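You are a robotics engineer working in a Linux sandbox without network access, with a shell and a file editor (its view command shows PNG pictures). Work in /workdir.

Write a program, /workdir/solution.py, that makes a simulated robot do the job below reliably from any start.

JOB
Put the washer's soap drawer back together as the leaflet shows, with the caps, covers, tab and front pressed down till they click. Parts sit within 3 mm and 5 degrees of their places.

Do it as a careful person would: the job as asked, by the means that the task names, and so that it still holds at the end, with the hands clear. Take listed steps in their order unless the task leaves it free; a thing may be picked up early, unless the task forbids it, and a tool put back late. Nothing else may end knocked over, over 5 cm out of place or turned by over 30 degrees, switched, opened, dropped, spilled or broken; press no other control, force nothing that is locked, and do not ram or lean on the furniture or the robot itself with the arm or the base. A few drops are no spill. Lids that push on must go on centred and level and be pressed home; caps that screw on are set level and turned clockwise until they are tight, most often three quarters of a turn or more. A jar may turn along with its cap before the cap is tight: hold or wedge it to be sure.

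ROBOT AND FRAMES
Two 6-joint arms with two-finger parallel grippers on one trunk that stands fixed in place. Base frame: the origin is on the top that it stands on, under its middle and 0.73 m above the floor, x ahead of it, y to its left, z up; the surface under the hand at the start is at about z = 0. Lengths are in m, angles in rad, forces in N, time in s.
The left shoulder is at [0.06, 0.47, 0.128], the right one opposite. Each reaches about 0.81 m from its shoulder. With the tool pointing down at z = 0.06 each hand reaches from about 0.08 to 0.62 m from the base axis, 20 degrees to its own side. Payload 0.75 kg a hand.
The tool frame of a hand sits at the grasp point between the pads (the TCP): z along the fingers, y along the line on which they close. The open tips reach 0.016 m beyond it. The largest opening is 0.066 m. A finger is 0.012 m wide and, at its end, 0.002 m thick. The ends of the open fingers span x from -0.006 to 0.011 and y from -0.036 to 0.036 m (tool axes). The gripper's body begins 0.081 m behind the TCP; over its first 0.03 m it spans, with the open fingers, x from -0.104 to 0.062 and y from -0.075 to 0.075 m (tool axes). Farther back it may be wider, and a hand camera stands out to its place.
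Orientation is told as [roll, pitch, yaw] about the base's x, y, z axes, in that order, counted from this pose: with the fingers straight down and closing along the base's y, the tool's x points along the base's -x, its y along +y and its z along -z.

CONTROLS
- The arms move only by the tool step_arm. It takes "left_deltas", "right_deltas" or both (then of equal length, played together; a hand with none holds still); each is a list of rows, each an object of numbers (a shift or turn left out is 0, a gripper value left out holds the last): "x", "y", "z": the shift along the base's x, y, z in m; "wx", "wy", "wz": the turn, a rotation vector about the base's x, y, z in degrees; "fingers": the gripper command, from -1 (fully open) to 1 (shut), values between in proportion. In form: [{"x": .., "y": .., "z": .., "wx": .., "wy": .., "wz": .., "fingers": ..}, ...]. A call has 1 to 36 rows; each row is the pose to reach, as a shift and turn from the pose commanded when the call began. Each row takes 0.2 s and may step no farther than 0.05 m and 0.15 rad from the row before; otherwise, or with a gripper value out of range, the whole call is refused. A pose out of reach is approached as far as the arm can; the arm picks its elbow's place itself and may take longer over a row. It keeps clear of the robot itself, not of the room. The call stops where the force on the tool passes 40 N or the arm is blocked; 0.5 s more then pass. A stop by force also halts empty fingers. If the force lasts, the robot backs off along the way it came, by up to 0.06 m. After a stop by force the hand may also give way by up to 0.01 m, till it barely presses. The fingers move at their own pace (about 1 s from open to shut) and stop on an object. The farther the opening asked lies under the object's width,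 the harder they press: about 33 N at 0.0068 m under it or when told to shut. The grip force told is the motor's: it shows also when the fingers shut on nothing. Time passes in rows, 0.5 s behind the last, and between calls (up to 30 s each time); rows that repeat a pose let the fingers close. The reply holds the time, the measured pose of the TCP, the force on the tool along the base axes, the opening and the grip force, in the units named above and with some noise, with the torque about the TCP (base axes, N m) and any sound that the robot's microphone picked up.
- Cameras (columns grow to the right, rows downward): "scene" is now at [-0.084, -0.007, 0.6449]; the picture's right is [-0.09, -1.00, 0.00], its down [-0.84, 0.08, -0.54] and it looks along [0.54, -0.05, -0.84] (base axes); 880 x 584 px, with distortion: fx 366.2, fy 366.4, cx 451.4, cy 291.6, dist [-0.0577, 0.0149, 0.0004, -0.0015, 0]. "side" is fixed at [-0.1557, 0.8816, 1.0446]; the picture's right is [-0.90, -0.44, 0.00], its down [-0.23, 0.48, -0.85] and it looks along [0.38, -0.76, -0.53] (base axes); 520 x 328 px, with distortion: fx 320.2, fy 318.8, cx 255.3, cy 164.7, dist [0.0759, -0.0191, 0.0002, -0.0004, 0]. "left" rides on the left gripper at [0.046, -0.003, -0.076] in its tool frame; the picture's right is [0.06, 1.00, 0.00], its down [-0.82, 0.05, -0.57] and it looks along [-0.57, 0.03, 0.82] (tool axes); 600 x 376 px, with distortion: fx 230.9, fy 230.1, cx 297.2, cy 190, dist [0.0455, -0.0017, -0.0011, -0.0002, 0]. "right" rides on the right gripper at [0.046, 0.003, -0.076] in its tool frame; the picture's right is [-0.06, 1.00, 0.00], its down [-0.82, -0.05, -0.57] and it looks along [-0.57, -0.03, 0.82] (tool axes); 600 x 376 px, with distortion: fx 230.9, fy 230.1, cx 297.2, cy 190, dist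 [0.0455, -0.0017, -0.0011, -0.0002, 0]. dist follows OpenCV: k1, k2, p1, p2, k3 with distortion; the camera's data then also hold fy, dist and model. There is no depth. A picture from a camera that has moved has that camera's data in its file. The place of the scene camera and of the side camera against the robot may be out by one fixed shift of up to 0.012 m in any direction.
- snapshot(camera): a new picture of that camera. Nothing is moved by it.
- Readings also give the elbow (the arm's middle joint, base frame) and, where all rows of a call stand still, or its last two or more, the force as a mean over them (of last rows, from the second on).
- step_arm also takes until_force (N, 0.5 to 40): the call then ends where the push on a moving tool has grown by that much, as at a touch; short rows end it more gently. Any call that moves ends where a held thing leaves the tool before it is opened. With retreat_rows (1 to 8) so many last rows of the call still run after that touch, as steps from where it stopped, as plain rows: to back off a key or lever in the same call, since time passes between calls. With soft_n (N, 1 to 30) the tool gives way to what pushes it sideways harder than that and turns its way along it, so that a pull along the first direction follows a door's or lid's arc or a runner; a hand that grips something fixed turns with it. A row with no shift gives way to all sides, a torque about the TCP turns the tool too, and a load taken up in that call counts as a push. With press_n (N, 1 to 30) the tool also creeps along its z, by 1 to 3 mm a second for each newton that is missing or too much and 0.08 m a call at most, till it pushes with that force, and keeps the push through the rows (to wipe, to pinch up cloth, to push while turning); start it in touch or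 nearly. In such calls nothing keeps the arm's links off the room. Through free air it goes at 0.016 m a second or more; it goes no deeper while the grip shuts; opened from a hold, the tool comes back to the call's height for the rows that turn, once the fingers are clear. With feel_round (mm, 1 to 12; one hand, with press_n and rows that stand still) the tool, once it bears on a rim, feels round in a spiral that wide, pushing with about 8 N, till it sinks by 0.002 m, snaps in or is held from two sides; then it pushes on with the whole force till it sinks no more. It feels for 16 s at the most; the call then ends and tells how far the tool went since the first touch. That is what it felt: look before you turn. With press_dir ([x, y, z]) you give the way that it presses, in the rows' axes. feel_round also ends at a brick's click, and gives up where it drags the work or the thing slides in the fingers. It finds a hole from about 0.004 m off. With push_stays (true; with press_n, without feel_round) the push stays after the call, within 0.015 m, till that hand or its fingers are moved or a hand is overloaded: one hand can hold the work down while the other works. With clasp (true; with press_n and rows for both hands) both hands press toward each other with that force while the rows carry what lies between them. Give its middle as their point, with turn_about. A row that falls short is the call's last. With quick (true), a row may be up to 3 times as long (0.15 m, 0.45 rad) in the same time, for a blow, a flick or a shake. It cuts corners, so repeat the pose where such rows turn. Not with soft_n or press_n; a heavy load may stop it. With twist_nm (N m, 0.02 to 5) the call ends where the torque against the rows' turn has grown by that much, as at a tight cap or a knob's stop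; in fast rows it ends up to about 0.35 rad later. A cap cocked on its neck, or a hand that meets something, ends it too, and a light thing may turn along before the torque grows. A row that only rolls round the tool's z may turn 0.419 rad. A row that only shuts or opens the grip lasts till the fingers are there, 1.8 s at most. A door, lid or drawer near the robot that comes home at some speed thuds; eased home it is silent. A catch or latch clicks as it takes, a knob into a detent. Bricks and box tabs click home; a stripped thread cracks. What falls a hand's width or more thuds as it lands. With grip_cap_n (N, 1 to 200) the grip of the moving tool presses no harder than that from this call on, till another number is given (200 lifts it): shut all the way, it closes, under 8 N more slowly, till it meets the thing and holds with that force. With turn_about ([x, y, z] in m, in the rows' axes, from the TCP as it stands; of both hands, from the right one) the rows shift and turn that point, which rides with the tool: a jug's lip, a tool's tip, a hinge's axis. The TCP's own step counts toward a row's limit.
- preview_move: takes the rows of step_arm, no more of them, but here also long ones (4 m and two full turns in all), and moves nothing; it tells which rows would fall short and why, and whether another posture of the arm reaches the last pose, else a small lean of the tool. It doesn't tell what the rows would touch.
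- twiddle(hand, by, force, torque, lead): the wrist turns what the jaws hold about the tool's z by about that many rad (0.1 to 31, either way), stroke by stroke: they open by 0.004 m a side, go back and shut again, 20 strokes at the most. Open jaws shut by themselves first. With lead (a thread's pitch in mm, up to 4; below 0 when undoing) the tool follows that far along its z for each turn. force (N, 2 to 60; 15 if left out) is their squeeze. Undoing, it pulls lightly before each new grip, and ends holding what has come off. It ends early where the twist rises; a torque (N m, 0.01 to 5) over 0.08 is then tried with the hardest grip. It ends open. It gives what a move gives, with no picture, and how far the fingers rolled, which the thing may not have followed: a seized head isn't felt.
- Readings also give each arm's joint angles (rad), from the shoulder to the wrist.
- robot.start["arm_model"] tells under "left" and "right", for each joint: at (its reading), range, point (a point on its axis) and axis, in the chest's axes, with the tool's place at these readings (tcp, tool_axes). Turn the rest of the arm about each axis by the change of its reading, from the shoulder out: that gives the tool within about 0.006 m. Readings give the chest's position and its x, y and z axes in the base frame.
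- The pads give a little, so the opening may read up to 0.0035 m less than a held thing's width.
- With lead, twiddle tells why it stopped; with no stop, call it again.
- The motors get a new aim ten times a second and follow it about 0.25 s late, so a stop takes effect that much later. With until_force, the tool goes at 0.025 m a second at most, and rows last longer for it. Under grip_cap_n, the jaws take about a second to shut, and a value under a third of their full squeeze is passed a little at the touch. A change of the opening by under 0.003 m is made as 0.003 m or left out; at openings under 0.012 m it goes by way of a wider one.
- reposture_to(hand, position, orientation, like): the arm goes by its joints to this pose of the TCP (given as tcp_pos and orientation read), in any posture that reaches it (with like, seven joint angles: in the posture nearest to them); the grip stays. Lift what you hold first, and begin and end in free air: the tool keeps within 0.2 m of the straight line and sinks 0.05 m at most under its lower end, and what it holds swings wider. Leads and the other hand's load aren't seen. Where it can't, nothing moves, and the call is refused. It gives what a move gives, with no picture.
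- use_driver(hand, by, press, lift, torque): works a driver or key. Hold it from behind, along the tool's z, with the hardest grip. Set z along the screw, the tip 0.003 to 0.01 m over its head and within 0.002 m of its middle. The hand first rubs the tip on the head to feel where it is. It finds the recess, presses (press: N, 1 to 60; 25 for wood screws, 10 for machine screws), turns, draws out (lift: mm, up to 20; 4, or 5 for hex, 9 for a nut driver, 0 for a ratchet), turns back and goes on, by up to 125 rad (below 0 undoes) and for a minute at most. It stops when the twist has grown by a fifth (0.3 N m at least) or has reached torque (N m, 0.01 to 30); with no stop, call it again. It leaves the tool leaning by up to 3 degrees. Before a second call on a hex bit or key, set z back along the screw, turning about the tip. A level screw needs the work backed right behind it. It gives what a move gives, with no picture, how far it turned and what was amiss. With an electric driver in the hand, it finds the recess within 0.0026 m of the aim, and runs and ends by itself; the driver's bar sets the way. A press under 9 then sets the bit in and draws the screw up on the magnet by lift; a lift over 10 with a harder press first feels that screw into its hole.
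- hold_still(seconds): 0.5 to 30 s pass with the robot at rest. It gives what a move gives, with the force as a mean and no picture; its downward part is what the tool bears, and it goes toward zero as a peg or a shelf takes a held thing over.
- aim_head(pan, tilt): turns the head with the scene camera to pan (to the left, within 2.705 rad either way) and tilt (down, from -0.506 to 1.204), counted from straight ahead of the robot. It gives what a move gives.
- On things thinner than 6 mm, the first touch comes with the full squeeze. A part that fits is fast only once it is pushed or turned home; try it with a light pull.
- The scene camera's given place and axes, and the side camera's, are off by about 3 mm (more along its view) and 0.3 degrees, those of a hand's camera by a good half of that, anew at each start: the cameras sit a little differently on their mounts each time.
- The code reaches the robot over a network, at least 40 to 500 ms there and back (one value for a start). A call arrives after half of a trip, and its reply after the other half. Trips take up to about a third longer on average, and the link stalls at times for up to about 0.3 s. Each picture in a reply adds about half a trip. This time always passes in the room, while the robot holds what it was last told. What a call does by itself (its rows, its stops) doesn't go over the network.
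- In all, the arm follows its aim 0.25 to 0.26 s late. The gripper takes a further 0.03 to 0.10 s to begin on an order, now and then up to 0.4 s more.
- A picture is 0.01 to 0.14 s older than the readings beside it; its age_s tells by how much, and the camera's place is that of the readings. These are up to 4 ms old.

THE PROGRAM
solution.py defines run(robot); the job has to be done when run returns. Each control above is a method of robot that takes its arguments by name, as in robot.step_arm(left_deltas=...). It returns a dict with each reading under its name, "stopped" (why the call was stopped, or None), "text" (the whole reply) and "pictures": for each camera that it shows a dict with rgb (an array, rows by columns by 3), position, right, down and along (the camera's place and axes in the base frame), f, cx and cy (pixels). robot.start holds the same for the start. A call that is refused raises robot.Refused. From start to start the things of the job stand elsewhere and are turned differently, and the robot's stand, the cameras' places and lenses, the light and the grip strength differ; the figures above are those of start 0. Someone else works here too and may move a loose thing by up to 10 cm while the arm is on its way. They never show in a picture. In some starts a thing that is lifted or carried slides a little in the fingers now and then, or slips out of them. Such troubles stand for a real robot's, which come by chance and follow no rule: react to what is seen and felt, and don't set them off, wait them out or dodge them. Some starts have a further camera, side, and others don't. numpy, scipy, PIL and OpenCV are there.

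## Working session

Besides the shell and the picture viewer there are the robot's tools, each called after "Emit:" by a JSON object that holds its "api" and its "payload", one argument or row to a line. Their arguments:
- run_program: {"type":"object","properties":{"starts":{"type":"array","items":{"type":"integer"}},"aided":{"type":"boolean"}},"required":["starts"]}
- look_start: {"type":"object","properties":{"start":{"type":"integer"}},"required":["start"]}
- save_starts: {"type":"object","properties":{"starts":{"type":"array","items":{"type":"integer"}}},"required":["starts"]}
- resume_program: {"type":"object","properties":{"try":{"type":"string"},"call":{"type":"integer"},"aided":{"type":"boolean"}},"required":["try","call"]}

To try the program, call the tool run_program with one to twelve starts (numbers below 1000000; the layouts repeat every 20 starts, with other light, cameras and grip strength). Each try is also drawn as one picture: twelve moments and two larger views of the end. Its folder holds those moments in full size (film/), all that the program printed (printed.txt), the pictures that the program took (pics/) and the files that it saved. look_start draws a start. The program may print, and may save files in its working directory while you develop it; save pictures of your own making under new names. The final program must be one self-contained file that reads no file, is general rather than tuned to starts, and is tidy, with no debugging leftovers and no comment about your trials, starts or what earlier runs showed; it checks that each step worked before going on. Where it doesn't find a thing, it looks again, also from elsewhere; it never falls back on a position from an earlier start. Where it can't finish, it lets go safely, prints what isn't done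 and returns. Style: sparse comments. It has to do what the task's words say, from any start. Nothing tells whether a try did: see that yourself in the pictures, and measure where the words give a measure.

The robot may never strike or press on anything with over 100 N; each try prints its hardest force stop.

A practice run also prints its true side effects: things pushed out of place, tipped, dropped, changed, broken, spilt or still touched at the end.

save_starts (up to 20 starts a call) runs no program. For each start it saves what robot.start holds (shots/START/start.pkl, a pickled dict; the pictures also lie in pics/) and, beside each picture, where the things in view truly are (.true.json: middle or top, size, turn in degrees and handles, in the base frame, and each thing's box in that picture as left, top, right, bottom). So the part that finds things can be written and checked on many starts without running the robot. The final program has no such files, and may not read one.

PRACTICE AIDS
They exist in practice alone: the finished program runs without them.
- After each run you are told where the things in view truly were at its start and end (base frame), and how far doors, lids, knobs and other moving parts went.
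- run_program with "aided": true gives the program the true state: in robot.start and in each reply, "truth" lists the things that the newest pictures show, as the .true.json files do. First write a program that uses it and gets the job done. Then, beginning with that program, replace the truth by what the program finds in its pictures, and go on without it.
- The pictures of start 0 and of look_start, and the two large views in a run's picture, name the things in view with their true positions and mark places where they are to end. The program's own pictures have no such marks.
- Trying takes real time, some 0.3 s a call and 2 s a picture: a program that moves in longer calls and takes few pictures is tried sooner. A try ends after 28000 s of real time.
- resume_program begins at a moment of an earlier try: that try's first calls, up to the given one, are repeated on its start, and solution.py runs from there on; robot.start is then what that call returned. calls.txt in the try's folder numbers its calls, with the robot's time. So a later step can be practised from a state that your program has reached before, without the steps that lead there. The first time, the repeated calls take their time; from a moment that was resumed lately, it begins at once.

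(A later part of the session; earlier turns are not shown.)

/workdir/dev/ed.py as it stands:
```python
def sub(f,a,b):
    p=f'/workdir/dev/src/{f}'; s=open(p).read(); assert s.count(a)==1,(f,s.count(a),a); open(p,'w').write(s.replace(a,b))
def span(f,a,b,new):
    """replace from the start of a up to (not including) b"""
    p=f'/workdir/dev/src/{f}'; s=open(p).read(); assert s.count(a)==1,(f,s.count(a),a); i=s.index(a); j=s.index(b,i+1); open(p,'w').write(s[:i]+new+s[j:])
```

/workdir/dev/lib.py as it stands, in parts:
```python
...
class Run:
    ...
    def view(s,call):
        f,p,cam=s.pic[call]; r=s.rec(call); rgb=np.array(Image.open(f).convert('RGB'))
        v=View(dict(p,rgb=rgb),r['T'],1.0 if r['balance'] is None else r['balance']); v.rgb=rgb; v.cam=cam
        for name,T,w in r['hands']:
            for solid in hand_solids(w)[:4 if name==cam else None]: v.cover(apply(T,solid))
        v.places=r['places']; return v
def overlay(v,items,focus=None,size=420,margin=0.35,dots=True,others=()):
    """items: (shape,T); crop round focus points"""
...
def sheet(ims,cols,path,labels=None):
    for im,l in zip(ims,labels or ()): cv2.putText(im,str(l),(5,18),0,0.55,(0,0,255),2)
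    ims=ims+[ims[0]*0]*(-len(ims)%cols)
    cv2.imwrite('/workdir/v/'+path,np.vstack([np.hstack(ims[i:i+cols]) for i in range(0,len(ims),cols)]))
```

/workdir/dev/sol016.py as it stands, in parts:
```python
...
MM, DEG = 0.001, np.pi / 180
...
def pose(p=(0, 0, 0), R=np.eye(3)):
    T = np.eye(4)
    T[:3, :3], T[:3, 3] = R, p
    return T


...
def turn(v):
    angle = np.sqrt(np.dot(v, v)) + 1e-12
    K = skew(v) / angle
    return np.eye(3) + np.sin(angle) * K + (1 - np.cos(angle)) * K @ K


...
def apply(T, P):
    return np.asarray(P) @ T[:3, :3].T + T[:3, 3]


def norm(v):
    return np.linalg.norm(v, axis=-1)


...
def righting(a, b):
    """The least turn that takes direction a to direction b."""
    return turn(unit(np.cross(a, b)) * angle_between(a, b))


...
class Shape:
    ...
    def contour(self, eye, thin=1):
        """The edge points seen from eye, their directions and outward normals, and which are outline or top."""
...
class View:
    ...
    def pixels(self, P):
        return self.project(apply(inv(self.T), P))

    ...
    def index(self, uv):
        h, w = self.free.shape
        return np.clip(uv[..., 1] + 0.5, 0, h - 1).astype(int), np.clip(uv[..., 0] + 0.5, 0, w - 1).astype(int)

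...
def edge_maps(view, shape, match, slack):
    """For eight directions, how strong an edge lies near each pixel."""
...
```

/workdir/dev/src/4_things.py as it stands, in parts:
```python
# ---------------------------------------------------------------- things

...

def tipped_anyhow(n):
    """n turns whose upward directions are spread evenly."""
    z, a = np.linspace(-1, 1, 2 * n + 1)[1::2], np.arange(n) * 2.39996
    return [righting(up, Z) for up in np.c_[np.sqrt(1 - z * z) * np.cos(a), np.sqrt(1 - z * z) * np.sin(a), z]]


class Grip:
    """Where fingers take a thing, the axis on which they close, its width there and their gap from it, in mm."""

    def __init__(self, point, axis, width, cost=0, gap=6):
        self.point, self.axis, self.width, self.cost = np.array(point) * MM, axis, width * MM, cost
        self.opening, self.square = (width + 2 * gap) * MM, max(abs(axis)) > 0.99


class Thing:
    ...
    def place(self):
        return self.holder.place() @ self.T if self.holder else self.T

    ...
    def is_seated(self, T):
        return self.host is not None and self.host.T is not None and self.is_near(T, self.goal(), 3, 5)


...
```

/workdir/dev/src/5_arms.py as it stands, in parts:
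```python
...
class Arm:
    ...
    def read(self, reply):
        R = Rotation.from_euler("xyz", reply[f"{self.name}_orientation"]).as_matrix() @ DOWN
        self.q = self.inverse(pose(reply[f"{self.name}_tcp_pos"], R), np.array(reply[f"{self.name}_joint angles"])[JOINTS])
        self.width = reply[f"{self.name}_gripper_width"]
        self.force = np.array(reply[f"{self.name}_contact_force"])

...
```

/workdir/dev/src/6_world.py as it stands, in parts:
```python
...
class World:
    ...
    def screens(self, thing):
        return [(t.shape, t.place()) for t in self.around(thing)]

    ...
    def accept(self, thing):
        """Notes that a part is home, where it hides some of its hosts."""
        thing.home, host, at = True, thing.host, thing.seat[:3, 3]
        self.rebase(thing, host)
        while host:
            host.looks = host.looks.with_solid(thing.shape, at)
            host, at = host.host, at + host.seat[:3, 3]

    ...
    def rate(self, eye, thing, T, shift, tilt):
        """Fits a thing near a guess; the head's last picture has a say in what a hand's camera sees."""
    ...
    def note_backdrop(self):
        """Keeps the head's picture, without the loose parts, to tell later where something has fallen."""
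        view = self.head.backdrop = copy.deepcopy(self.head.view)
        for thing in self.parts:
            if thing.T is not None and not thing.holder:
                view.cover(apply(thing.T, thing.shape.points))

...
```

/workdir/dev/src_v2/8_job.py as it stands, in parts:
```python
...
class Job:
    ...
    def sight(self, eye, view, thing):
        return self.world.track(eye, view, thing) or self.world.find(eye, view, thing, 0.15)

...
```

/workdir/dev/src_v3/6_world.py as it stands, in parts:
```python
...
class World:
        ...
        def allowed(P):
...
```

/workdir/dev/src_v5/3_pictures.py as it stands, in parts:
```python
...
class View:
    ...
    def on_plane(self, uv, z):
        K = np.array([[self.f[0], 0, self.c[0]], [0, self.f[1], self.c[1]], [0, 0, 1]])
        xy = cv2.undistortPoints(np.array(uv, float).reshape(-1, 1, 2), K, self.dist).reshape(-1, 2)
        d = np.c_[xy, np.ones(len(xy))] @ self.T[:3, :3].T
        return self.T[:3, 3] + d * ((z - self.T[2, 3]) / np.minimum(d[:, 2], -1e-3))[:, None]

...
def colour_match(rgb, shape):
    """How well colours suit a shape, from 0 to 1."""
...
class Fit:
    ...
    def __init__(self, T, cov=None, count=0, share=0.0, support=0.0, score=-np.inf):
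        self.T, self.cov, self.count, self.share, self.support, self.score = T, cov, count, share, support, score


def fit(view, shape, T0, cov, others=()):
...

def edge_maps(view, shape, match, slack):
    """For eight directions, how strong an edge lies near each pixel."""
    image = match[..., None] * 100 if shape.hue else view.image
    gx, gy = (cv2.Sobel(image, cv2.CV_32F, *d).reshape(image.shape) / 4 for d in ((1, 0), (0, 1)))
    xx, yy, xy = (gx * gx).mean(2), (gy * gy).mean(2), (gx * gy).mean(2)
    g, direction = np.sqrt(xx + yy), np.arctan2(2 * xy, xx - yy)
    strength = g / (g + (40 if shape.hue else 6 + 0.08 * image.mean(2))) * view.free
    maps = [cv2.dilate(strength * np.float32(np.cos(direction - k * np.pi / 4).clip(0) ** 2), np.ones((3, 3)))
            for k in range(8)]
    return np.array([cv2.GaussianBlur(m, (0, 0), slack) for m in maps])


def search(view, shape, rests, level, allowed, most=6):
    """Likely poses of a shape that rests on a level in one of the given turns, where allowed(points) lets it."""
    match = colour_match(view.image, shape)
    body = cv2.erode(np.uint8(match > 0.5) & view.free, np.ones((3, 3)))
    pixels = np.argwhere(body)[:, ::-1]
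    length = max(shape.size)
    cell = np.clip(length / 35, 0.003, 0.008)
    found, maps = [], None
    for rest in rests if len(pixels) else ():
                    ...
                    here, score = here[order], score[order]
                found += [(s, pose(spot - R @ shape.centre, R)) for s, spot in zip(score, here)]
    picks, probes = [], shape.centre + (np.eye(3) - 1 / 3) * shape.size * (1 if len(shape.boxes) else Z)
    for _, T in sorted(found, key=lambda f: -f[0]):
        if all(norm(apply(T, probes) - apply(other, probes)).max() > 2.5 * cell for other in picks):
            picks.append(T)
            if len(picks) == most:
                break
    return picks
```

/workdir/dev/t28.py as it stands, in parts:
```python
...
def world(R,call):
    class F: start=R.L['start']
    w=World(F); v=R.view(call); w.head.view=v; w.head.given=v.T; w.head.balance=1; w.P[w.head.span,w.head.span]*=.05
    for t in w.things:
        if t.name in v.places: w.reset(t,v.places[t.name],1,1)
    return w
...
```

```bash
for i in $(seq 1 56); do [ -f /tmp/bash_jobs.1000/45025448cc22/rc ] && break; sleep 10; done; cat /tmp/bash_jobs.1000/45025448cc22/stdout | tail -80; cat /tmp/bash_jobs.1000/45025448cc22/stderr | tail; ls -la --time-style=full-iso /workdir/v/chg_*
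```

```text
015_start22::308:310:right gate
  scene right gate True moved 221 up 0.14 seated False 121/0.88/8/0.1 121/0.86/7/0.1 146/0.84/7/-0.2 147/0.83/6/-0.2 95/0.87/6/0.7 cpu 9.9
     err [2.36 2.31 1.79]
  right right gate True moved 5 up 0.00 seated False 120/0.87/9/0.0 120/0.87/9/0.0 120/0.86/9/0.0 120/0.86/9/0.0 120/0.86/9/0.0 cpu 20.2
     err [ 1.84 -1.41 -1.84]
   no hand can bring the right gate from where it is to its place 0.9s
015_start36::635:637:left gate
  scene left gate True moved 292 up 0.78 seated False 103/0.78/5/0.8 142/0.75/5/-0.2 122/0.75/5/-0.2 141/0.73/5/-0.2 118/0.76/4/1.0 cpu 10.3
     err [ 19.73 -11.94  -2.08]
  right left gate True moved 19 up 0.00 seated False 81/0.87/10/0.0 81/0.86/8/0.0 81/0.87/8/0.0 82/0.85/7/0.0 91/0.53/1/-0.1 cpu 1.3
     err [ 3.45 -2.75 -2.62]
  plan left gate right False False [ 0.  0. 10.] [1. 0. 0.] lean 30 -> 30 up 0.0 [ 0.17 -0.01  0.03] 3.8s
016_start47::36:38:left gate
  scene left gate True moved 134 up -0.25 seated False 131/0.92/12/1.0 131/0.87/11/1.0 120/0.90/11/1.0 129/0.87/10/1.0 130/0.93/10/1.0 cpu 1.0
     err [ 49.     5.79 -55.1 ]
  right left gate True moved 71 up 0.58 seated False 130/0.84/7/0.6 130/0.84/7/0.6 130/0.84/7/0.6 130/0.84/7/0.6 77/0.78/2/-0.3 cpu 31.9
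     err [ 4.41 -0.69 -0.05]
  plan left gate right True True [ 0.  0. 61.] [1. 0. 0.] lean 31 -> 24 up 1.0 [ 0.43 -0.    0.04] 0.2s
016_start51::138:140:tab
  scene release tab True moved 177 up 1.00 seated False 41/1.00/10/1.0 41/1.00/10/1.0 41/0.85/4/1.0 41/0.85/4/1.0 28/0.61/1/1.0 cpu 0.3
     err [ 36.79  -0.22 -37.21]
  right release tab True moved 35 up 0.49 seated False 65/0.90/6/0.5 59/0.87/4/0.6 62/0.86/4/0.5 54/0.84/3/0.6 60/0.83/3/0.6 cpu 5.5
     err [15.1   4.22 -9.56]
   no hand can bring the release tab from where it is to its place 1.8s
015_start27::634::panel
  scene front panel True moved 122 up 0.52 seated False 356/0.83/26/-0.1 355/0.81/24/-0.1 370/0.79/20/-0.2 351/0.78/18/-0.2 355/0.78/18/-0.2 cpu 377.0
     err [  7.   212.52  28.38]
  plan front panel right False True [-7.9  0.  68.3] [0.71 0.   0.71] lean 47 -> 50 up 1.0 [ 0.15 -0.16  0.04] 0.6s
016_start46::164::panel
  scene front panel True moved 209 up -0.09 seated False 269/0.88/33/-0.1 347/0.81/28/-0.4 347/0.80/27/-0.4 374/0.74/19/-0.5 327/0.72/15/-0.5 cpu 202.9
     err [-66.47  -0.88  38.33]
  plan front panel right False True [-4.1  0.  70. ] [1. 0. 0.] lean 59 -> 48 up 1.0 [ 0.17 -0.01  0.04] 0.4s
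016_start42::209::panel
  scene front panel True moved 195 up 0.08 seated False 310/0.88/40/0.1 310/0.88/39/0.1 318/0.88/29/-0.2 319/0.80/25/-0.1 310/0.86/25/0.2 cpu 15.2
     err [ 2.42  0.48 -0.85]
  plan front panel right False True [  9. -55.  49.] [0. 1. 0.] lean 3 -> 2 up 0.0 [ 0.15 -0.16  0.01] 0.6s
016_start41::131:133:panel
  scene front panel True moved 106 up 0.86 seated False 370/0.85/32/-0.1 230/0.73/14/0.9 357/0.70/14/0.5 352/0.70/14/0.5 375/0.70/13/0.4 cpu 393.3
     err [25.66 -1.97  0.49]
  right front panel False moved 0  279/0.75/15/0.8 277/0.75/14/0.8 246/0.73/13/0.9 250/0.73/12/0.9 212/0.74/12/-0.1 cpu 185.6
     err [25.66 -1.97  0.49]
015_start37::478::cup
  scene liquid cup True moved 121 up -0.03 seated False 174/0.83/19/-0.0 50/1.00/13/-0.9 50/1.00/11/-0.9 30/1.00/8/-0.9 107/0.74/7/0.0 cpu 14.5
     err [-26.55  10.25  56.35]
  plan liquid cup left False True [41.5  0.  62. ] [0. 1. 0.] lean 60 -> 32 up 1.0 [ 0.17 -0.01  0.04] 0.2s
016_start45::47::cup
  scene liquid cup False moved 0  60/0.93/11/-0.9 60/0.97/10/-1.0 234/0.68/9/1.0 33/1.00/8/-0.9 33/1.00/8/-0.9 cpu 295.9
     err [ 77.  56. -79.]
-rw-r--r-- 1 agent agent 526877 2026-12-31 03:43:50.909166908 +0000 /workdir/v/chg_015_start22.png
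-rw-r--r-- 1 agent agent 588363 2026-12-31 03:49:31.125183172 +0000 /workdir/v/chg_015_start27.png
-rw-r--r-- 1 agent agent 519186 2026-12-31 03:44:06.453167651 +0000 /workdir/v/chg_015_start36.png
-rw-r--r-- 1 agent agent 502648 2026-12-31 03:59:51.049212809 +0000 /workdir/v/chg_015_start37.png
-rw-r--r-- 1 agent agent 470393 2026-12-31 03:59:39.253212245 +0000 /workdir/v/chg_016_start41.png
-rw-r--r-- 1 agent agent 537353 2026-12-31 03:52:17.857191143 +0000 /workdir/v/chg_016_start42.png
-rw-r--r-- 1 agent agent 570188 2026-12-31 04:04:10.153225195 +0000 /workdir/v/chg_016_start45.png
-rw-r--r-- 1 agent agent 564509 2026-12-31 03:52:05.085190533 +0000 /workdir/v/chg_016_start46.png
-rw-r--r-- 1 agent agent 613654 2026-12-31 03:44:39.761169243 +0000 /workdir/v/chg_016_start47.png
-rw-r--r-- 1 agent agent 543554 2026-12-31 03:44:47.409169609 +0000 /workdir/v/chg_016_start51.png
```

View /workdir/v/ov.png

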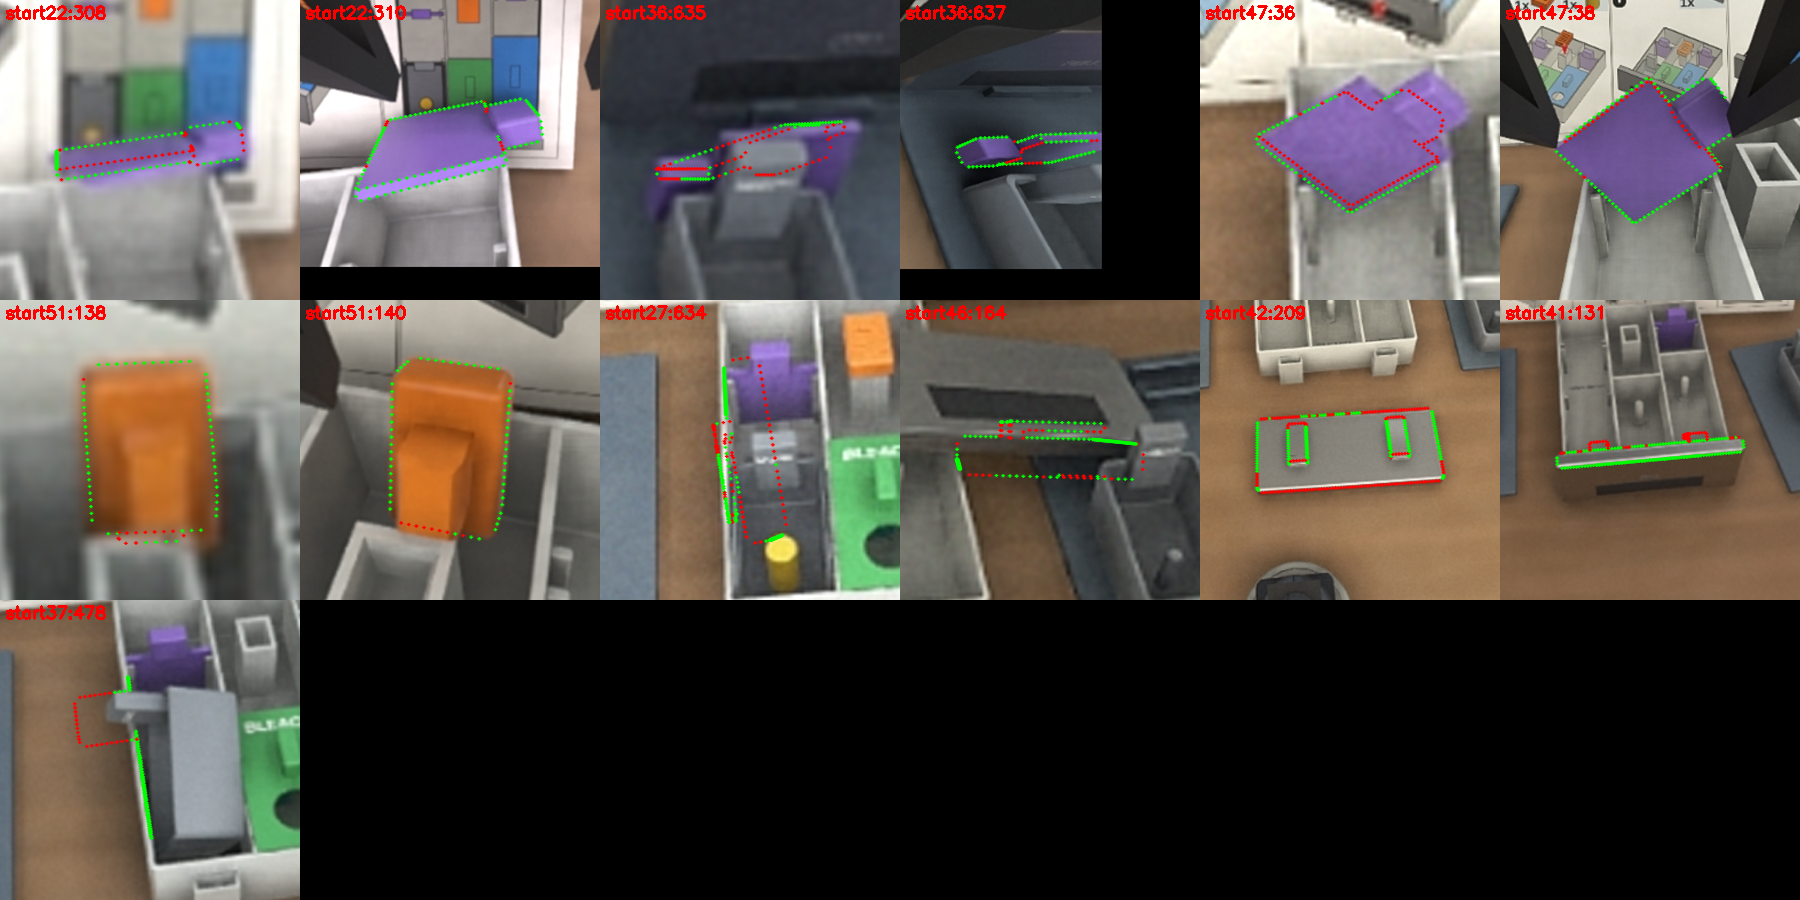

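```bash
cd /workdir; python3 - <<'E'
import cv2,numpy as np
ims=[cv2.resize(cv2.imread(f'v/chg_{r}.png'),(660,438),interpolation=cv2.INTER_AREA) for r in ['015_start27','016_start46','016_start42','016_start41','015_start37','016_start45']]
cv2.imwrite('v/chg.png',np.vstack([np.hstack(ims[:3]),np.hstack(ims[3:])]))
E
cat dev/t32.py; cat dev/lib.py | head -80
```

```text
# why does a plan fail:  RUN_startS call thing
exec(open('/workdir/dev/t28.py').read().split("if __name__")[0])
from collections import Counter
def setup(run,call,name):
    R=Run(run); w=world(R,call); t=[t for t in w.parts if name in t.name][0]; t.top_known=True
    for p in w.parts:
        if p is not t and p.T is not None and p.is_seated(p.place()): w.accept(p)
    return R,w,t
def why(w,t):
    pl=Planner(w); C=Counter()
    for h,g,c in ways_to_hold(t):
      for S in t.spun(t.place()):
        for arm in w.arms:
            T=S@inv(h)
            if not np.isfinite(pl.strain(arm,T)): continue
            hand=np.vstack(hand_solids(g.opening)); key=(tuple(g.point*1000),tuple(g.axis),arm.name)
            if apply(T,hand)[:,2].min()<t.lowest(S)+0.0015: C[key+('floor',)]+=1; continue
            P=np.vstack([apply(backed(T,b),hand) for b in (0,.015,.03)])
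            bad=[o.name for o in w.things if o is not t and o.T is not None and o.shape.distance(apply(inv(o.place()),P)).min()<0.0015]
            C[key+(','.join(bad) or ('ok' if pl.fits(arm,T,g.opening,t.lowest(S),.04,t) else 'reach'),)]+=1
    for k,v in sorted(C.items()): print('  ',*[np.array(x) if isinstance(x,tuple) else x for x in k],v)
    try: m=pl.plan(t); a,b=m.start@inv(m.hold),m.goal@inv(m.hold); print('  plan',m.arm.name,m.seats,m.grip.point*1000,m.grip.axis,f'lean {lean(a)/DEG:.0f} -> {lean(b)/DEG:.0f} up {m.goal[2,2]:.1f}')
    except Trouble as e: print('  ',e)
if __name__=='__main__' and len(sys.argv)>1:
  for a in sys.argv[1:]:
    run,call,name=a.split(':'); print(a); R,w,t=setup(run,int(call),name); why(w,t)
# load current program + helpers to replay logged views
import sys,pickle,glob,json,os
exec(''.join(open(f).read() for f in sorted(glob.glob('/workdir/dev/src/[1-9]_*.py'))))
from PIL import Image
np.set_printoptions(precision=2,suppress=True,linewidth=200)
def things():
    tub,leaf,steps=make_things()[:3]
    return {t.name:t for t in [tub,leaf]+list(steps)}
class Run:
    def __init__(s,name):
        s.dir='/workdir/runs/'+name; s.L=pickle.load(open(s.dir+'/log.pkl','rb')); s.calls=s.L['calls']
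        files=sorted((f for f in glob.glob(s.dir+'/pics/*.png') if not os.path.basename(f).startswith('000')),key=lambda f:int(os.path.basename(f).split('_')[0]))
        s.pic={}; k=0
        for i,c in enumerate(s.calls):
            for cam in c[2].get('pictures') or {}:
                assert cam in files[k],(i,cam,files[k]); s.pic[i+1]=(files[k],c[2]['pictures'][cam],cam); k+=1
    def rec(s,call): return [v for v in s.L['views'] if v['call']==call][-1]
    def view(s,call):
        f,p,cam=s.pic[call]; r=s.rec(call); rgb=np.array(Image.open(f).convert('RGB'))
        v=View(dict(p,rgb=rgb),r['T'],1.0 if r['balance'] is None else r['balance']); v.rgb=rgb; v.cam=cam
        for name,T,w in r['hands']:
            for solid in hand_solids(w)[:4 if name==cam else None]: v.cover(apply(T,solid))
        v.places=r['places']; return v
def overlay(v,items,focus=None,size=420,margin=0.35,dots=True,others=()):
    """items: (shape,T); crop round focus points"""
    uv=v.pixels(focus if focus is not None else apply(items[0][1],items[0][0].points)); lo,hi=uv.min(0),uv.max(0); c=(lo+hi)/2; h=max(hi-lo)*(0.5+margin); k=size/(2*h)
    M=np.array([[k,0,-k*(c[0]-h)],[0,k,-k*(c[1]-h)]]); im=cv2.warpAffine(v.rgb[...,::-1].copy(),M,(size,size),flags=cv2.INTER_CUBIC)
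    for shape,T in items if dots else ():
        uv,n,o,t,J=trace(v,shape,T,[i for i in list(items)+list(others) if i[1] is not T])
        if not len(uv): continue
        at,w=edge_candidates(v,shape,uv,n,o,t,3); hit=((abs(at)<1)&(w>0.1)).any(1)
        for p,g in zip(uv@M[:,:2].T+M[:,2],hit): cv2.circle(im,(int(p[0]*16),int(p[1]*16)),18,(0,255,0) if g else (0,0,255),-1,cv2.LINE_AA,4)
    return im if v.cam=='scene' else cv2.rotate(im,cv2.ROTATE_180)
def sheet(ims,cols,path,labels=None):
    for im,l in zip(ims,labels or ()): cv2.putText(im,str(l),(5,18),0,0.55,(0,0,255),2)
    ims=ims+[ims[0]*0]*(-len(ims)%cols)
    cv2.imwrite('/workdir/v/'+path,np.vstack([np.hstack(ims[i:i+cols]) for i in range(0,len(ims),cols)]))
```

View /workdir/v/chg.png

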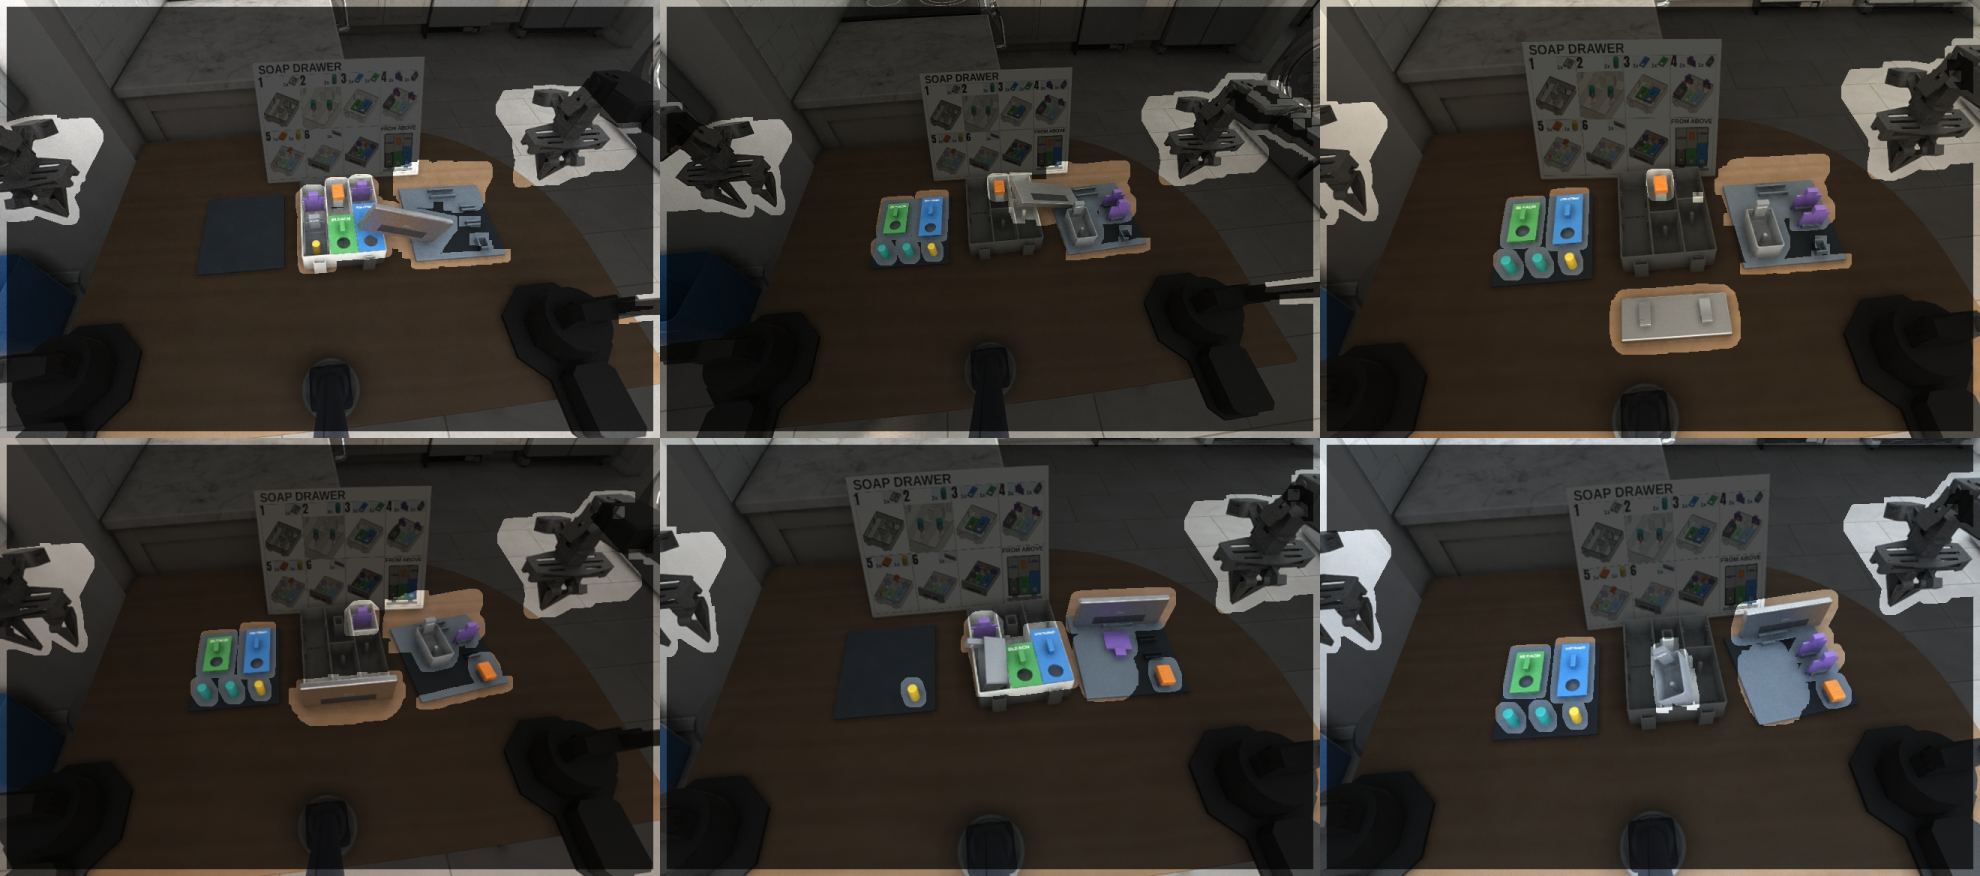

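```bash
cd /workdir/dev; sed -n 1,60p t28.py | cut -c1-220; cat > t37.py <<'E'
import sys; sys.argv=sys.argv[:1]; __name__='x'
exec(open('/workdir/dev/t33.py').read())
CASES=["015_start27::634::panel","016_start46::164::panel","016_start42::209::panel","016_start41::131:133:panel","015_start37::478::cup","016_start45::47::cup"]
def case(a):
    run,b,h,c,name=a.split(':'); R=Run(run)
    if not b: b=max(v['call'] for v in R.L['views'] if v['cam']=='scene' and v['call']<int(h))
    ws=[world(R,int(b)),world(R,int(h))]
    for w in ws:
        t=[t for t in w.parts if name in t.name][0]
        for p in w.parts:
            if p is not t and p.T is not None and p.is_seated(p.place()): w.accept(p)
    ws[0].note_backdrop(); t.backdrop=ws[0].head.backdrop
    tr=[x for x in R.calls[int(h)-1][2]['truth'] if name.split()[-1] in x['name']]
    return R,w,t,tr,h,c
E
cat > /tmp/a.py <<'E'
exec(open('/workdir/dev/t37.py').read())
ims=[]
for a in CASES:
    R,w,t,tr,h,c=case(a); now,then=w.head.view,t.backdrop
    A,B=(cv2.GaussianBlur(v.image,(0,0),1) for v in (now,then))
    d=abs(A-B*np.median(A/(B+1),axis=(0,1))).max(2)/(8+0.04*B.mean(2))
    m=cv2.morphologyEx(np.uint8(d>1),cv2.MORPH_OPEN,np.ones((4,4)))
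    u=now.pixels(np.array(tr[0]['centre'])).astype(int); s=(slice(max(u[1]-90,0),u[1]+90),slice(u[0]-100,u[0]+100))
    vis=np.dstack([m*255,np.uint8(np.clip(d*60,0,255)),(1-(now.free&then.free))*120]).astype(np.uint8)
    ims.append(np.vstack([cv2.resize(x[s],(320,288),interpolation=cv2.INTER_CUBIC) for x in (now.rgb[...,::-1],vis)])); print(a,tr[0])
cv2.imwrite('/workdir/v/chg.png',np.hstack(ims))
E
python3 /tmp/a.py | cut -c1-330
```

```text
# replay find on logged views:  RUN head_call [hand_call] thing...
import time,cProfile,pstats
exec(open('/workdir/dev/lib.py').read())
def world(R,call):
    class F: start=R.L['start']
    w=World(F); v=R.view(call); w.head.view=v; w.head.given=v.T; w.head.balance=1; w.P[w.head.span,w.head.span]*=.05
    for t in w.things:
        if t.name in v.places: w.reset(t,v.places[t.name],1,1)
    return w
_rate=World.rate; RATES=[]
def rate(*a): r=_rate(*a); RATES.append(r); return r
World.rate=rate
def hand(w,R,call):
    v=R.view(call); a=[a for a in w.arms if a.name==v.cam][0]; a.view=v; a.camera=lambda: v.T; a.balance=1; w.P[a.span,a.span]*=.001; return a
def tryfind(w,eye,name,within=9):
    t=[t for t in w.things if name in t.name][0]; old=t.middle(); w.forget(t); RATES.clear(); c=time.process_time(); ok=w.find(eye,t,within)
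    print(f'  {eye.name} {t.name} {ok} moved {norm(t.middle()-old)*1000:.0f}',f'up {t.T[2,2]:.2f} seated {t.is_seated(t.T)}' if ok else '',*[f'{f.count}/{f.share:.2f}/{f.score:.0f}/{f.T[2,2]:.1f}' for f in sorted(RATES,k
    return t
if __name__=='__main__' and len(sys.argv)==1:
  for run,h,c,name in (('013_start2',522,524,'panel'),('013_start2',537,539,'panel'),('013_start8',513,515,'panel'),('013_start8',519,521,'panel'),('013_start2',152,154,'softener cover'),('013_start4',437,439,'panel'),('
    R=Run(run); w=world(R,h); print(run,h)
    if 'panel' in name: w.forget([t for t in w.parts if 'cup' in t.name][0])
    tryfind(w,w.head,name); tryfind(w,hand(w,R,c),name,.2)
  tryfind(w,w.head,'leaflet')
015_start27::634::panel {'name': 'drawer front panel', 'centre': [0.303, -0.191, 0.085], 'size': [0.2, 0.025, 0.082], 'yaw': -91.0, 'tilt': 23, 'foot_top_z': [0.008, 0.162]}
016_start46::164::panel {'name': 'drawer front panel', 'centre': [0.408, -0.188, 0.051], 'size': [0.2, 0.025, 0.082], 'yaw': -78.0, 'tilt': 90, 'foot_top_z': [0.0, 0.103]}
016_start42::209::panel {'name': 'drawer front panel', 'centre': [0.165, -0.067, 0.013], 'size': [0.2, 0.025, 0.082], 'yaw': -92.0, 'tilt': 90, 'foot_top_z': [0.0, 0.025]}
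016_start41::131:133:panel {'name': 'drawer front panel', 'centre': [0.256, -0.066, 0.044], 'size': [0.2, 0.025, 0.082], 'yaw': -90.0, 'tilt': 0, 'foot_top_z': [0.003, 0.085]}
015_start37::478::cup {'name': 'liquid soap cup', 'centre': [0.328, -0.018, 0.054], 'size': [0.056, 0.095, 0.074], 'yaw': -140.0, 'tilt': 75, 'foot_top_z': [0.003, 0.104]}
016_start45::47::cup {'name': 'liquid soap cup', 'centre': [0.273, -0.056, 0.079], 'size': [0.056, 0.095, 0.074], 'yaw': -90.0, 'tilt': 29, 'foot_top_z': [0.033, 0.125]}
```

View /workdir/v/chg.png

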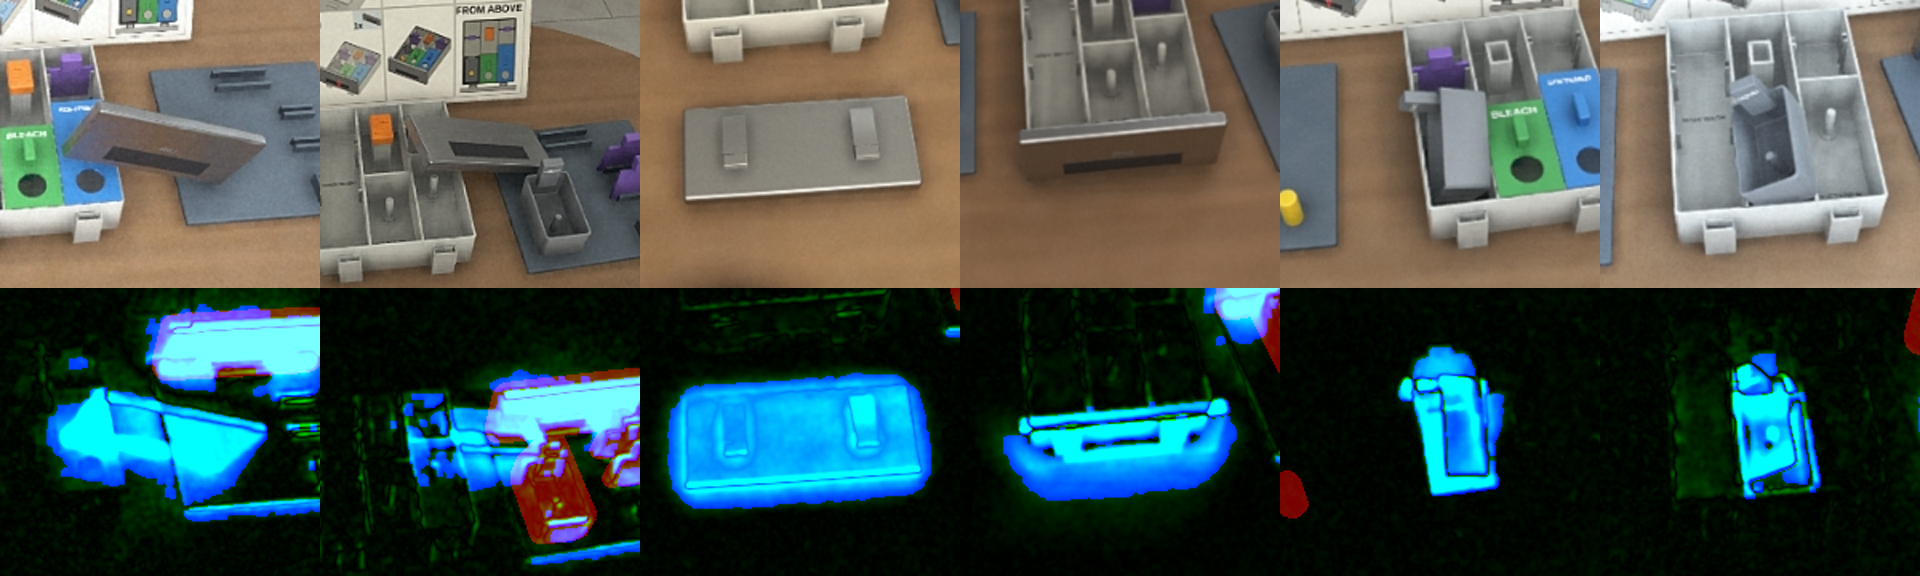

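```bash
cd /workdir/dev; cat > /tmp/a.py <<'E'
exec(open('/workdir/dev/t37.py').read())
ims=[];labs=[];TR={}
for a in CASES:
    R,w,t,tr,h,c=case(a); v=w.head.view; t.T=None; c0=time.process_time()
    sh=t.shape; maps=edge_maps(v,sh,None,1.5); C=np.array(tr[0]['centre']); out=[]
    for rest in tipped_anyhow(200):
        if abs(np.degrees(np.arccos(abs(rest[2,2])))-min(tr[0]['tilt'],180-tr[0]['tilt']))>14: continue
        if abs(np.ptp(sh.points@rest[2])-np.diff(tr[0]['foot_top_z'])[0])>.035: continue
        for yaw in np.arange(0,360,7.5)*DEG:
            Rm=turn(yaw*Z)@rest; Q,D,_,o,_=sh.contour((v.T[:3,3]-C)@Rm+sh.centre,5); Q,D=(x@Rm.T for x in (Q-sh.centre,D))
            uv=v.pixels(C+Q); al=v.pixels(C+Q+MM*D)-uv; b=np.round(np.arctan2(al[:,0],-al[:,1])/(np.pi/8)).astype(int)%8
            out.append((maps[(b,*v.index(uv))].mean(),pose(C-Rm@sh.centre,Rm)))
    out.sort(key=lambda x:-x[0]); fs=[]
    for s,T in out[:30]:
        f=w.rate(w.head,t,T,4,8); f=w.rate(w.head,t,f.T,4,6); fs.append(f)
    fs.sort(key=lambda f:-f.score)
    print(a,*[f'{f.count}/{f.share:.2f}/{f.score:.0f}/{f.T[2,2]:.1f}/{norm(apply(f.T,sh.centre)-C)*1000:.0f}' for f in fs[:5]],f'{time.process_time()-c0:.0f}s',flush=True)
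    ims.append(overlay(v,[(sh,fs[0].T)],size=320,margin=.2,others=w.screens(t))); labs.append(a[4:12]); TR[a]=fs[0].T
sheet(ims,6,'ov.png',labs); pickle.dump(TR,open('/workdir/dev/greytrue.pkl','wb'))
E
OMP_NUM_THREADS=1 OPENBLAS_NUM_THREADS=1 python3 /tmp/a.py | cut -c1-330
```

```text
015_start27::634::panel 278/0.96/45/0.9/4 278/0.96/45/0.9/4 278/0.96/45/0.9/4 278/0.96/45/0.9/4 278/0.96/45/0.9/4 2s
016_start46::164::panel 259/0.94/38/-0.0/3 260/0.93/37/-0.0/3 260/0.92/35/-0.0/3 260/0.92/35/-0.0/3 260/0.91/34/-0.0/3 2s
016_start42::209::panel 318/0.91/34/-0.2/3 318/0.91/33/-0.2/3 318/0.91/33/-0.2/3 318/0.91/33/-0.2/3 318/0.91/33/-0.2/3 2s
016_start41::131:133:panel 300/0.64/6/1.0/3 300/0.64/5/1.0/3 300/0.64/5/1.0/3 300/0.64/5/1.0/3 300/0.64/5/1.0/3 2s
015_start37::478::cup 191/0.84/18/0.3/1 59/0.95/11/-0.3/3 169/0.76/11/0.4/2 59/0.95/11/-0.3/3 59/0.95/10/-0.3/3 3s
016_start45::47::cup 262/0.92/28/0.9/4 239/0.74/8/0.9/8 257/0.70/7/0.7/4 50/0.94/6/-0.9/7 50/0.92/6/-0.9/7 2s/tmp/a.py:12: RuntimeWarning: Mean of empty slice.
  out.append((maps[(b,*v.index(uv))].mean(),pose(C-Rm@sh.centre,Rm)))
numpy/_core/_methods.py:144: RuntimeWarning: invalid value encountered in divide
  ret = ret.dtype.type(ret / rcount)
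```

View /workdir/v/ov.png

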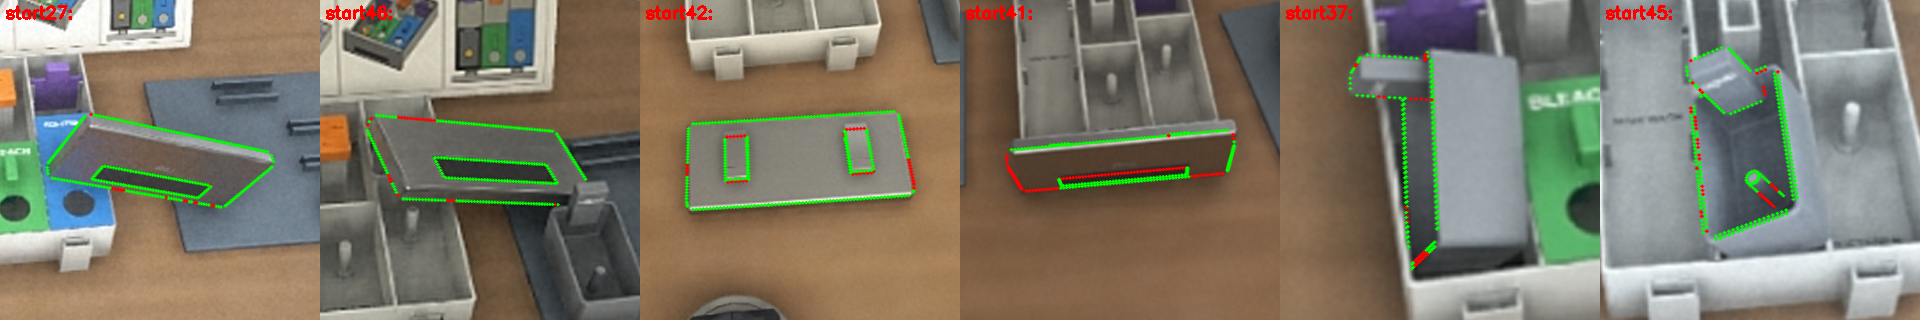

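```bash
cd /workdir/dev; cat ed.py; cat > /tmp/e7.py <<'E'
exec(open('/workdir/dev/ed.py').read())
sub('3_pictures.py','''        self.T, self.cov, self.count, self.share, self.support, self.score = T, cov, count, share, support, score
''','''        self.T, self.cov, self.count, self.share, self.support, self.score = T, cov, count, share, support, score
        self.level = False
''')
span('3_pictures.py','def search(view, shape, rests','# ---------------------------------------------------------------- things' if False else '    return picks\n','''def spots_at(view, pixels, height, cell, allowed):
    """The places of a grid at a height that show at the pixels and are allowed."""
    spots = view.on_plane(pixels, height) if len(pixels) else np.zeros((0, 3))
    spots = np.unique(np.round(spots[allowed(spots), :2] / cell), axis=0) * cell
    return np.c_[spots, np.full(len(spots), height)]


def patches(spots, size):
    number = np.unique(np.floor(spots / size), axis=0, return_inverse=True)[1].ravel()
    return [spots[number == k] for k in range(number.max() + 1)]


def template(view, shape, R, spot, most):
    """Edge points of a shape with its middle at a spot, about that, and their directions (of eight) in the picture.

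    R is a turn, or several that differ by a roll about the line of sight.
    """
    eye = (view.T[:3, 3] - spot) @ R.reshape(-1, 3, 3)[0] + shape.centre
    Q, D, _, outline, _ = shape.contour(eye, 1 + len(shape.edges) // most)
    Q, D = ((a[outline] if shape.hue else a) @ R.swapaxes(-1, -2) for a in (Q - shape.centre, D))
    along = view.pixels(spot + Q + MM * D) - view.pixels(spot + Q)
    return Q, np.round(np.arctan2(along[..., 0], -along[..., 1]) / (np.pi / 8)).astype(int) % 8


def best_apart(shape, found, gap, most):
    """The best of the (score, pose) pairs that lie a gap apart."""
    picks, probes = [], shape.centre + (np.eye(3) - 1 / 3) * shape.size * (1 if len(shape.boxes) else Z)
    for _, T in sorted(found, key=lambda f: -f[0]):
        if all(norm(apply(T, probes) - apply(other, probes)).max() > gap for other in picks):
            picks.append(T)
            if len(picks) == most:
                break
    return picks


def body_pixels(view, shape):
    body = np.uint8(colour_match(view.image, shape) > 0.5) & view.free
    return np.argwhere(cv2.erode(body, np.ones((3, 3))))[:, ::-1]


def search(view, shape, rests, level, allowed):
    """Likely poses of a shape that rests on a level in one of the given turns, where allowed(points) lets it."""
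    pixels, cell = body_pixels(view, shape), np.clip(max(shape.size) / 35, 0.003, 0.008)
    found, maps = [], None
    for rest in rests:
        spots = spots_at(view, pixels, np.ptp(shape.points @ rest[2]) / 2 + level, cell, allowed)
        if not len(spots):
            continue
        far = norm(spots.mean(0) - view.T[:3, 3])
        if maps is None:
            maps = edge_maps(view, shape, 0.5 * cell * view.f[0] / far)
        radius = np.hypot(*((shape.points - shape.centre) @ rest[:2].T).T).max()
        yaws = np.linspace(0, 2 * np.pi, int(np.clip(np.pi * radius / cell, 16, 72)), endpoint=False)
        for yaw, here in itertools.product(yaws, patches(spots, 0.33 * far)):
            R = turn(yaw * Z) @ rest
            Q, bins = template(view, shape, R, here.mean(0), 250)
            for thin, keep in ((1 + len(Q) // 32, 24), (1, 2)):
                at = view.index(view.pixels(here[:, None] + Q[::thin]))
                n = at[0].shape[1] + 1
                score = maps[(bins[::thin], *at)].sum(1) / np.sqrt(n * (view.free[at].sum(1) + 0.3 * n))
                order = np.argsort(-score)[:keep]
                here, score = here[order], score[order]
            found += [(s, pose(spot - R @ shape.centre, R)) for s, spot in zip(score, here)]
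    return best_apart(shape, found, 2.5 * cell, 6)


def search_anyhow(view, shape, allowed):
    """Likely poses of a shape that may be tipped in any way."""
    eye, pixels, cell = view.T[:3, 3], body_pixels(view, shape), np.clip(max(shape.size) / 25, 0.003, 0.006)
    rise = 0.1 * eye[2]
    spots = np.vstack([spots_at(view, pixels, height, cell, allowed) for height in np.arange(0.01 + rise / 3, 0.1, rise)])
    if not len(spots):
        return []
    far, (rows, columns), found = norm(spots.mean(0) - eye), view.free.shape, []
    maps = edge_maps(view, shape, 0.6 * cell * view.f[0] / far)
    angles = np.linspace(0, 2 * np.pi, int(2 * max(shape.size) / cell) + 8, endpoint=False)
    z, a = np.linspace(-1, 1, 401)[1::2], np.arange(200) * 2.39996
    tips = [righting(up, Z) for up in np.c_[np.sqrt(1 - z * z) * np.cos(a), np.sqrt(1 - z * z) * np.sin(a), z]]
    for here in patches(spots, (0.3 * far, 0.3 * far, rise)):
        middle = here.mean(0)
        rolls = np.array([righting(Z, eye - middle) @ turn(angle * Z) for angle in angles])
        shifts = np.int32(np.round(view.pixels(here) - view.pixels(middle)) @ (1, columns))
        for tip in tips:
            R = rolls @ tip
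            Q, bins = template(view, shape, R, middle, 200)
            row, column = view.index(view.pixels(middle + Q))
            at = np.int32((bins * rows + row) * columns + column)
            score = maps.take(at[..., None] + shifts, mode="clip").sum(1) / (at.shape[1] + 1) ** 0.75
            k, s = np.unravel_index(score.argmax(), score.shape)
            turned = righting(eye - middle, eye - here[s]) @ R[k]
            found.append((score[k, s], pose(here[s] - turned @ shape.centre, turned)))
    return best_apart(shape, found, 2.5 * cell, 40)
@@CUT''')
s=open('/workdir/dev/src/3_pictures.py').read()
i=s.index('@@CUT'); print(repr(s[i:i+60]))
s=s[:i]+'\n\n'
s=s.replace('''def edge_maps(view, shape, match, slack):''','def edge_maps(view, shape, slack):').replace('image = match[..., None] * 100 if','image = colour_match(view.image, shape)[..., None] * 100 if')
open('/workdir/dev/src/3_pictures.py','w').write(s)
span('4_things.py','def tipped_anyhow(n):','class Grip:','')
E
cp -r src src_v7a; python3 /tmp/e7.py; sed -n 1,14p src/4_things.py
```

```text
def sub(f,a,b):
    p=f'/workdir/dev/src/{f}'; s=open(p).read(); assert s.count(a)==1,(f,s.count(a),a); open(p,'w').write(s.replace(a,b))
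def span(f,a,b,new):
    """replace from the start of a up to (not including) b"""
    p=f'/workdir/dev/src/{f}'; s=open(p).read(); assert s.count(a)==1,(f,s.count(a),a); i=s.index(a); j=s.index(b,i+1); open(p,'w').write(s[:i]+new+s[j:])
'@@CUT    return picks\n\n\n'
# ---------------------------------------------------------------- things

UPRIGHT = [np.eye(3)]


def tipped(axis, *degrees):
    return [turn(a * DEG * axis) for a in degrees]


class Grip:
    """Where fingers take a thing, the axis on which they close, its width there and their gap from it, in mm."""

    def __init__(self, point, axis, width, cost=0, gap=6):
        self.point, self.axis, self.width, self.cost = np.array(point) * MM, axis, width * MM, cost
```

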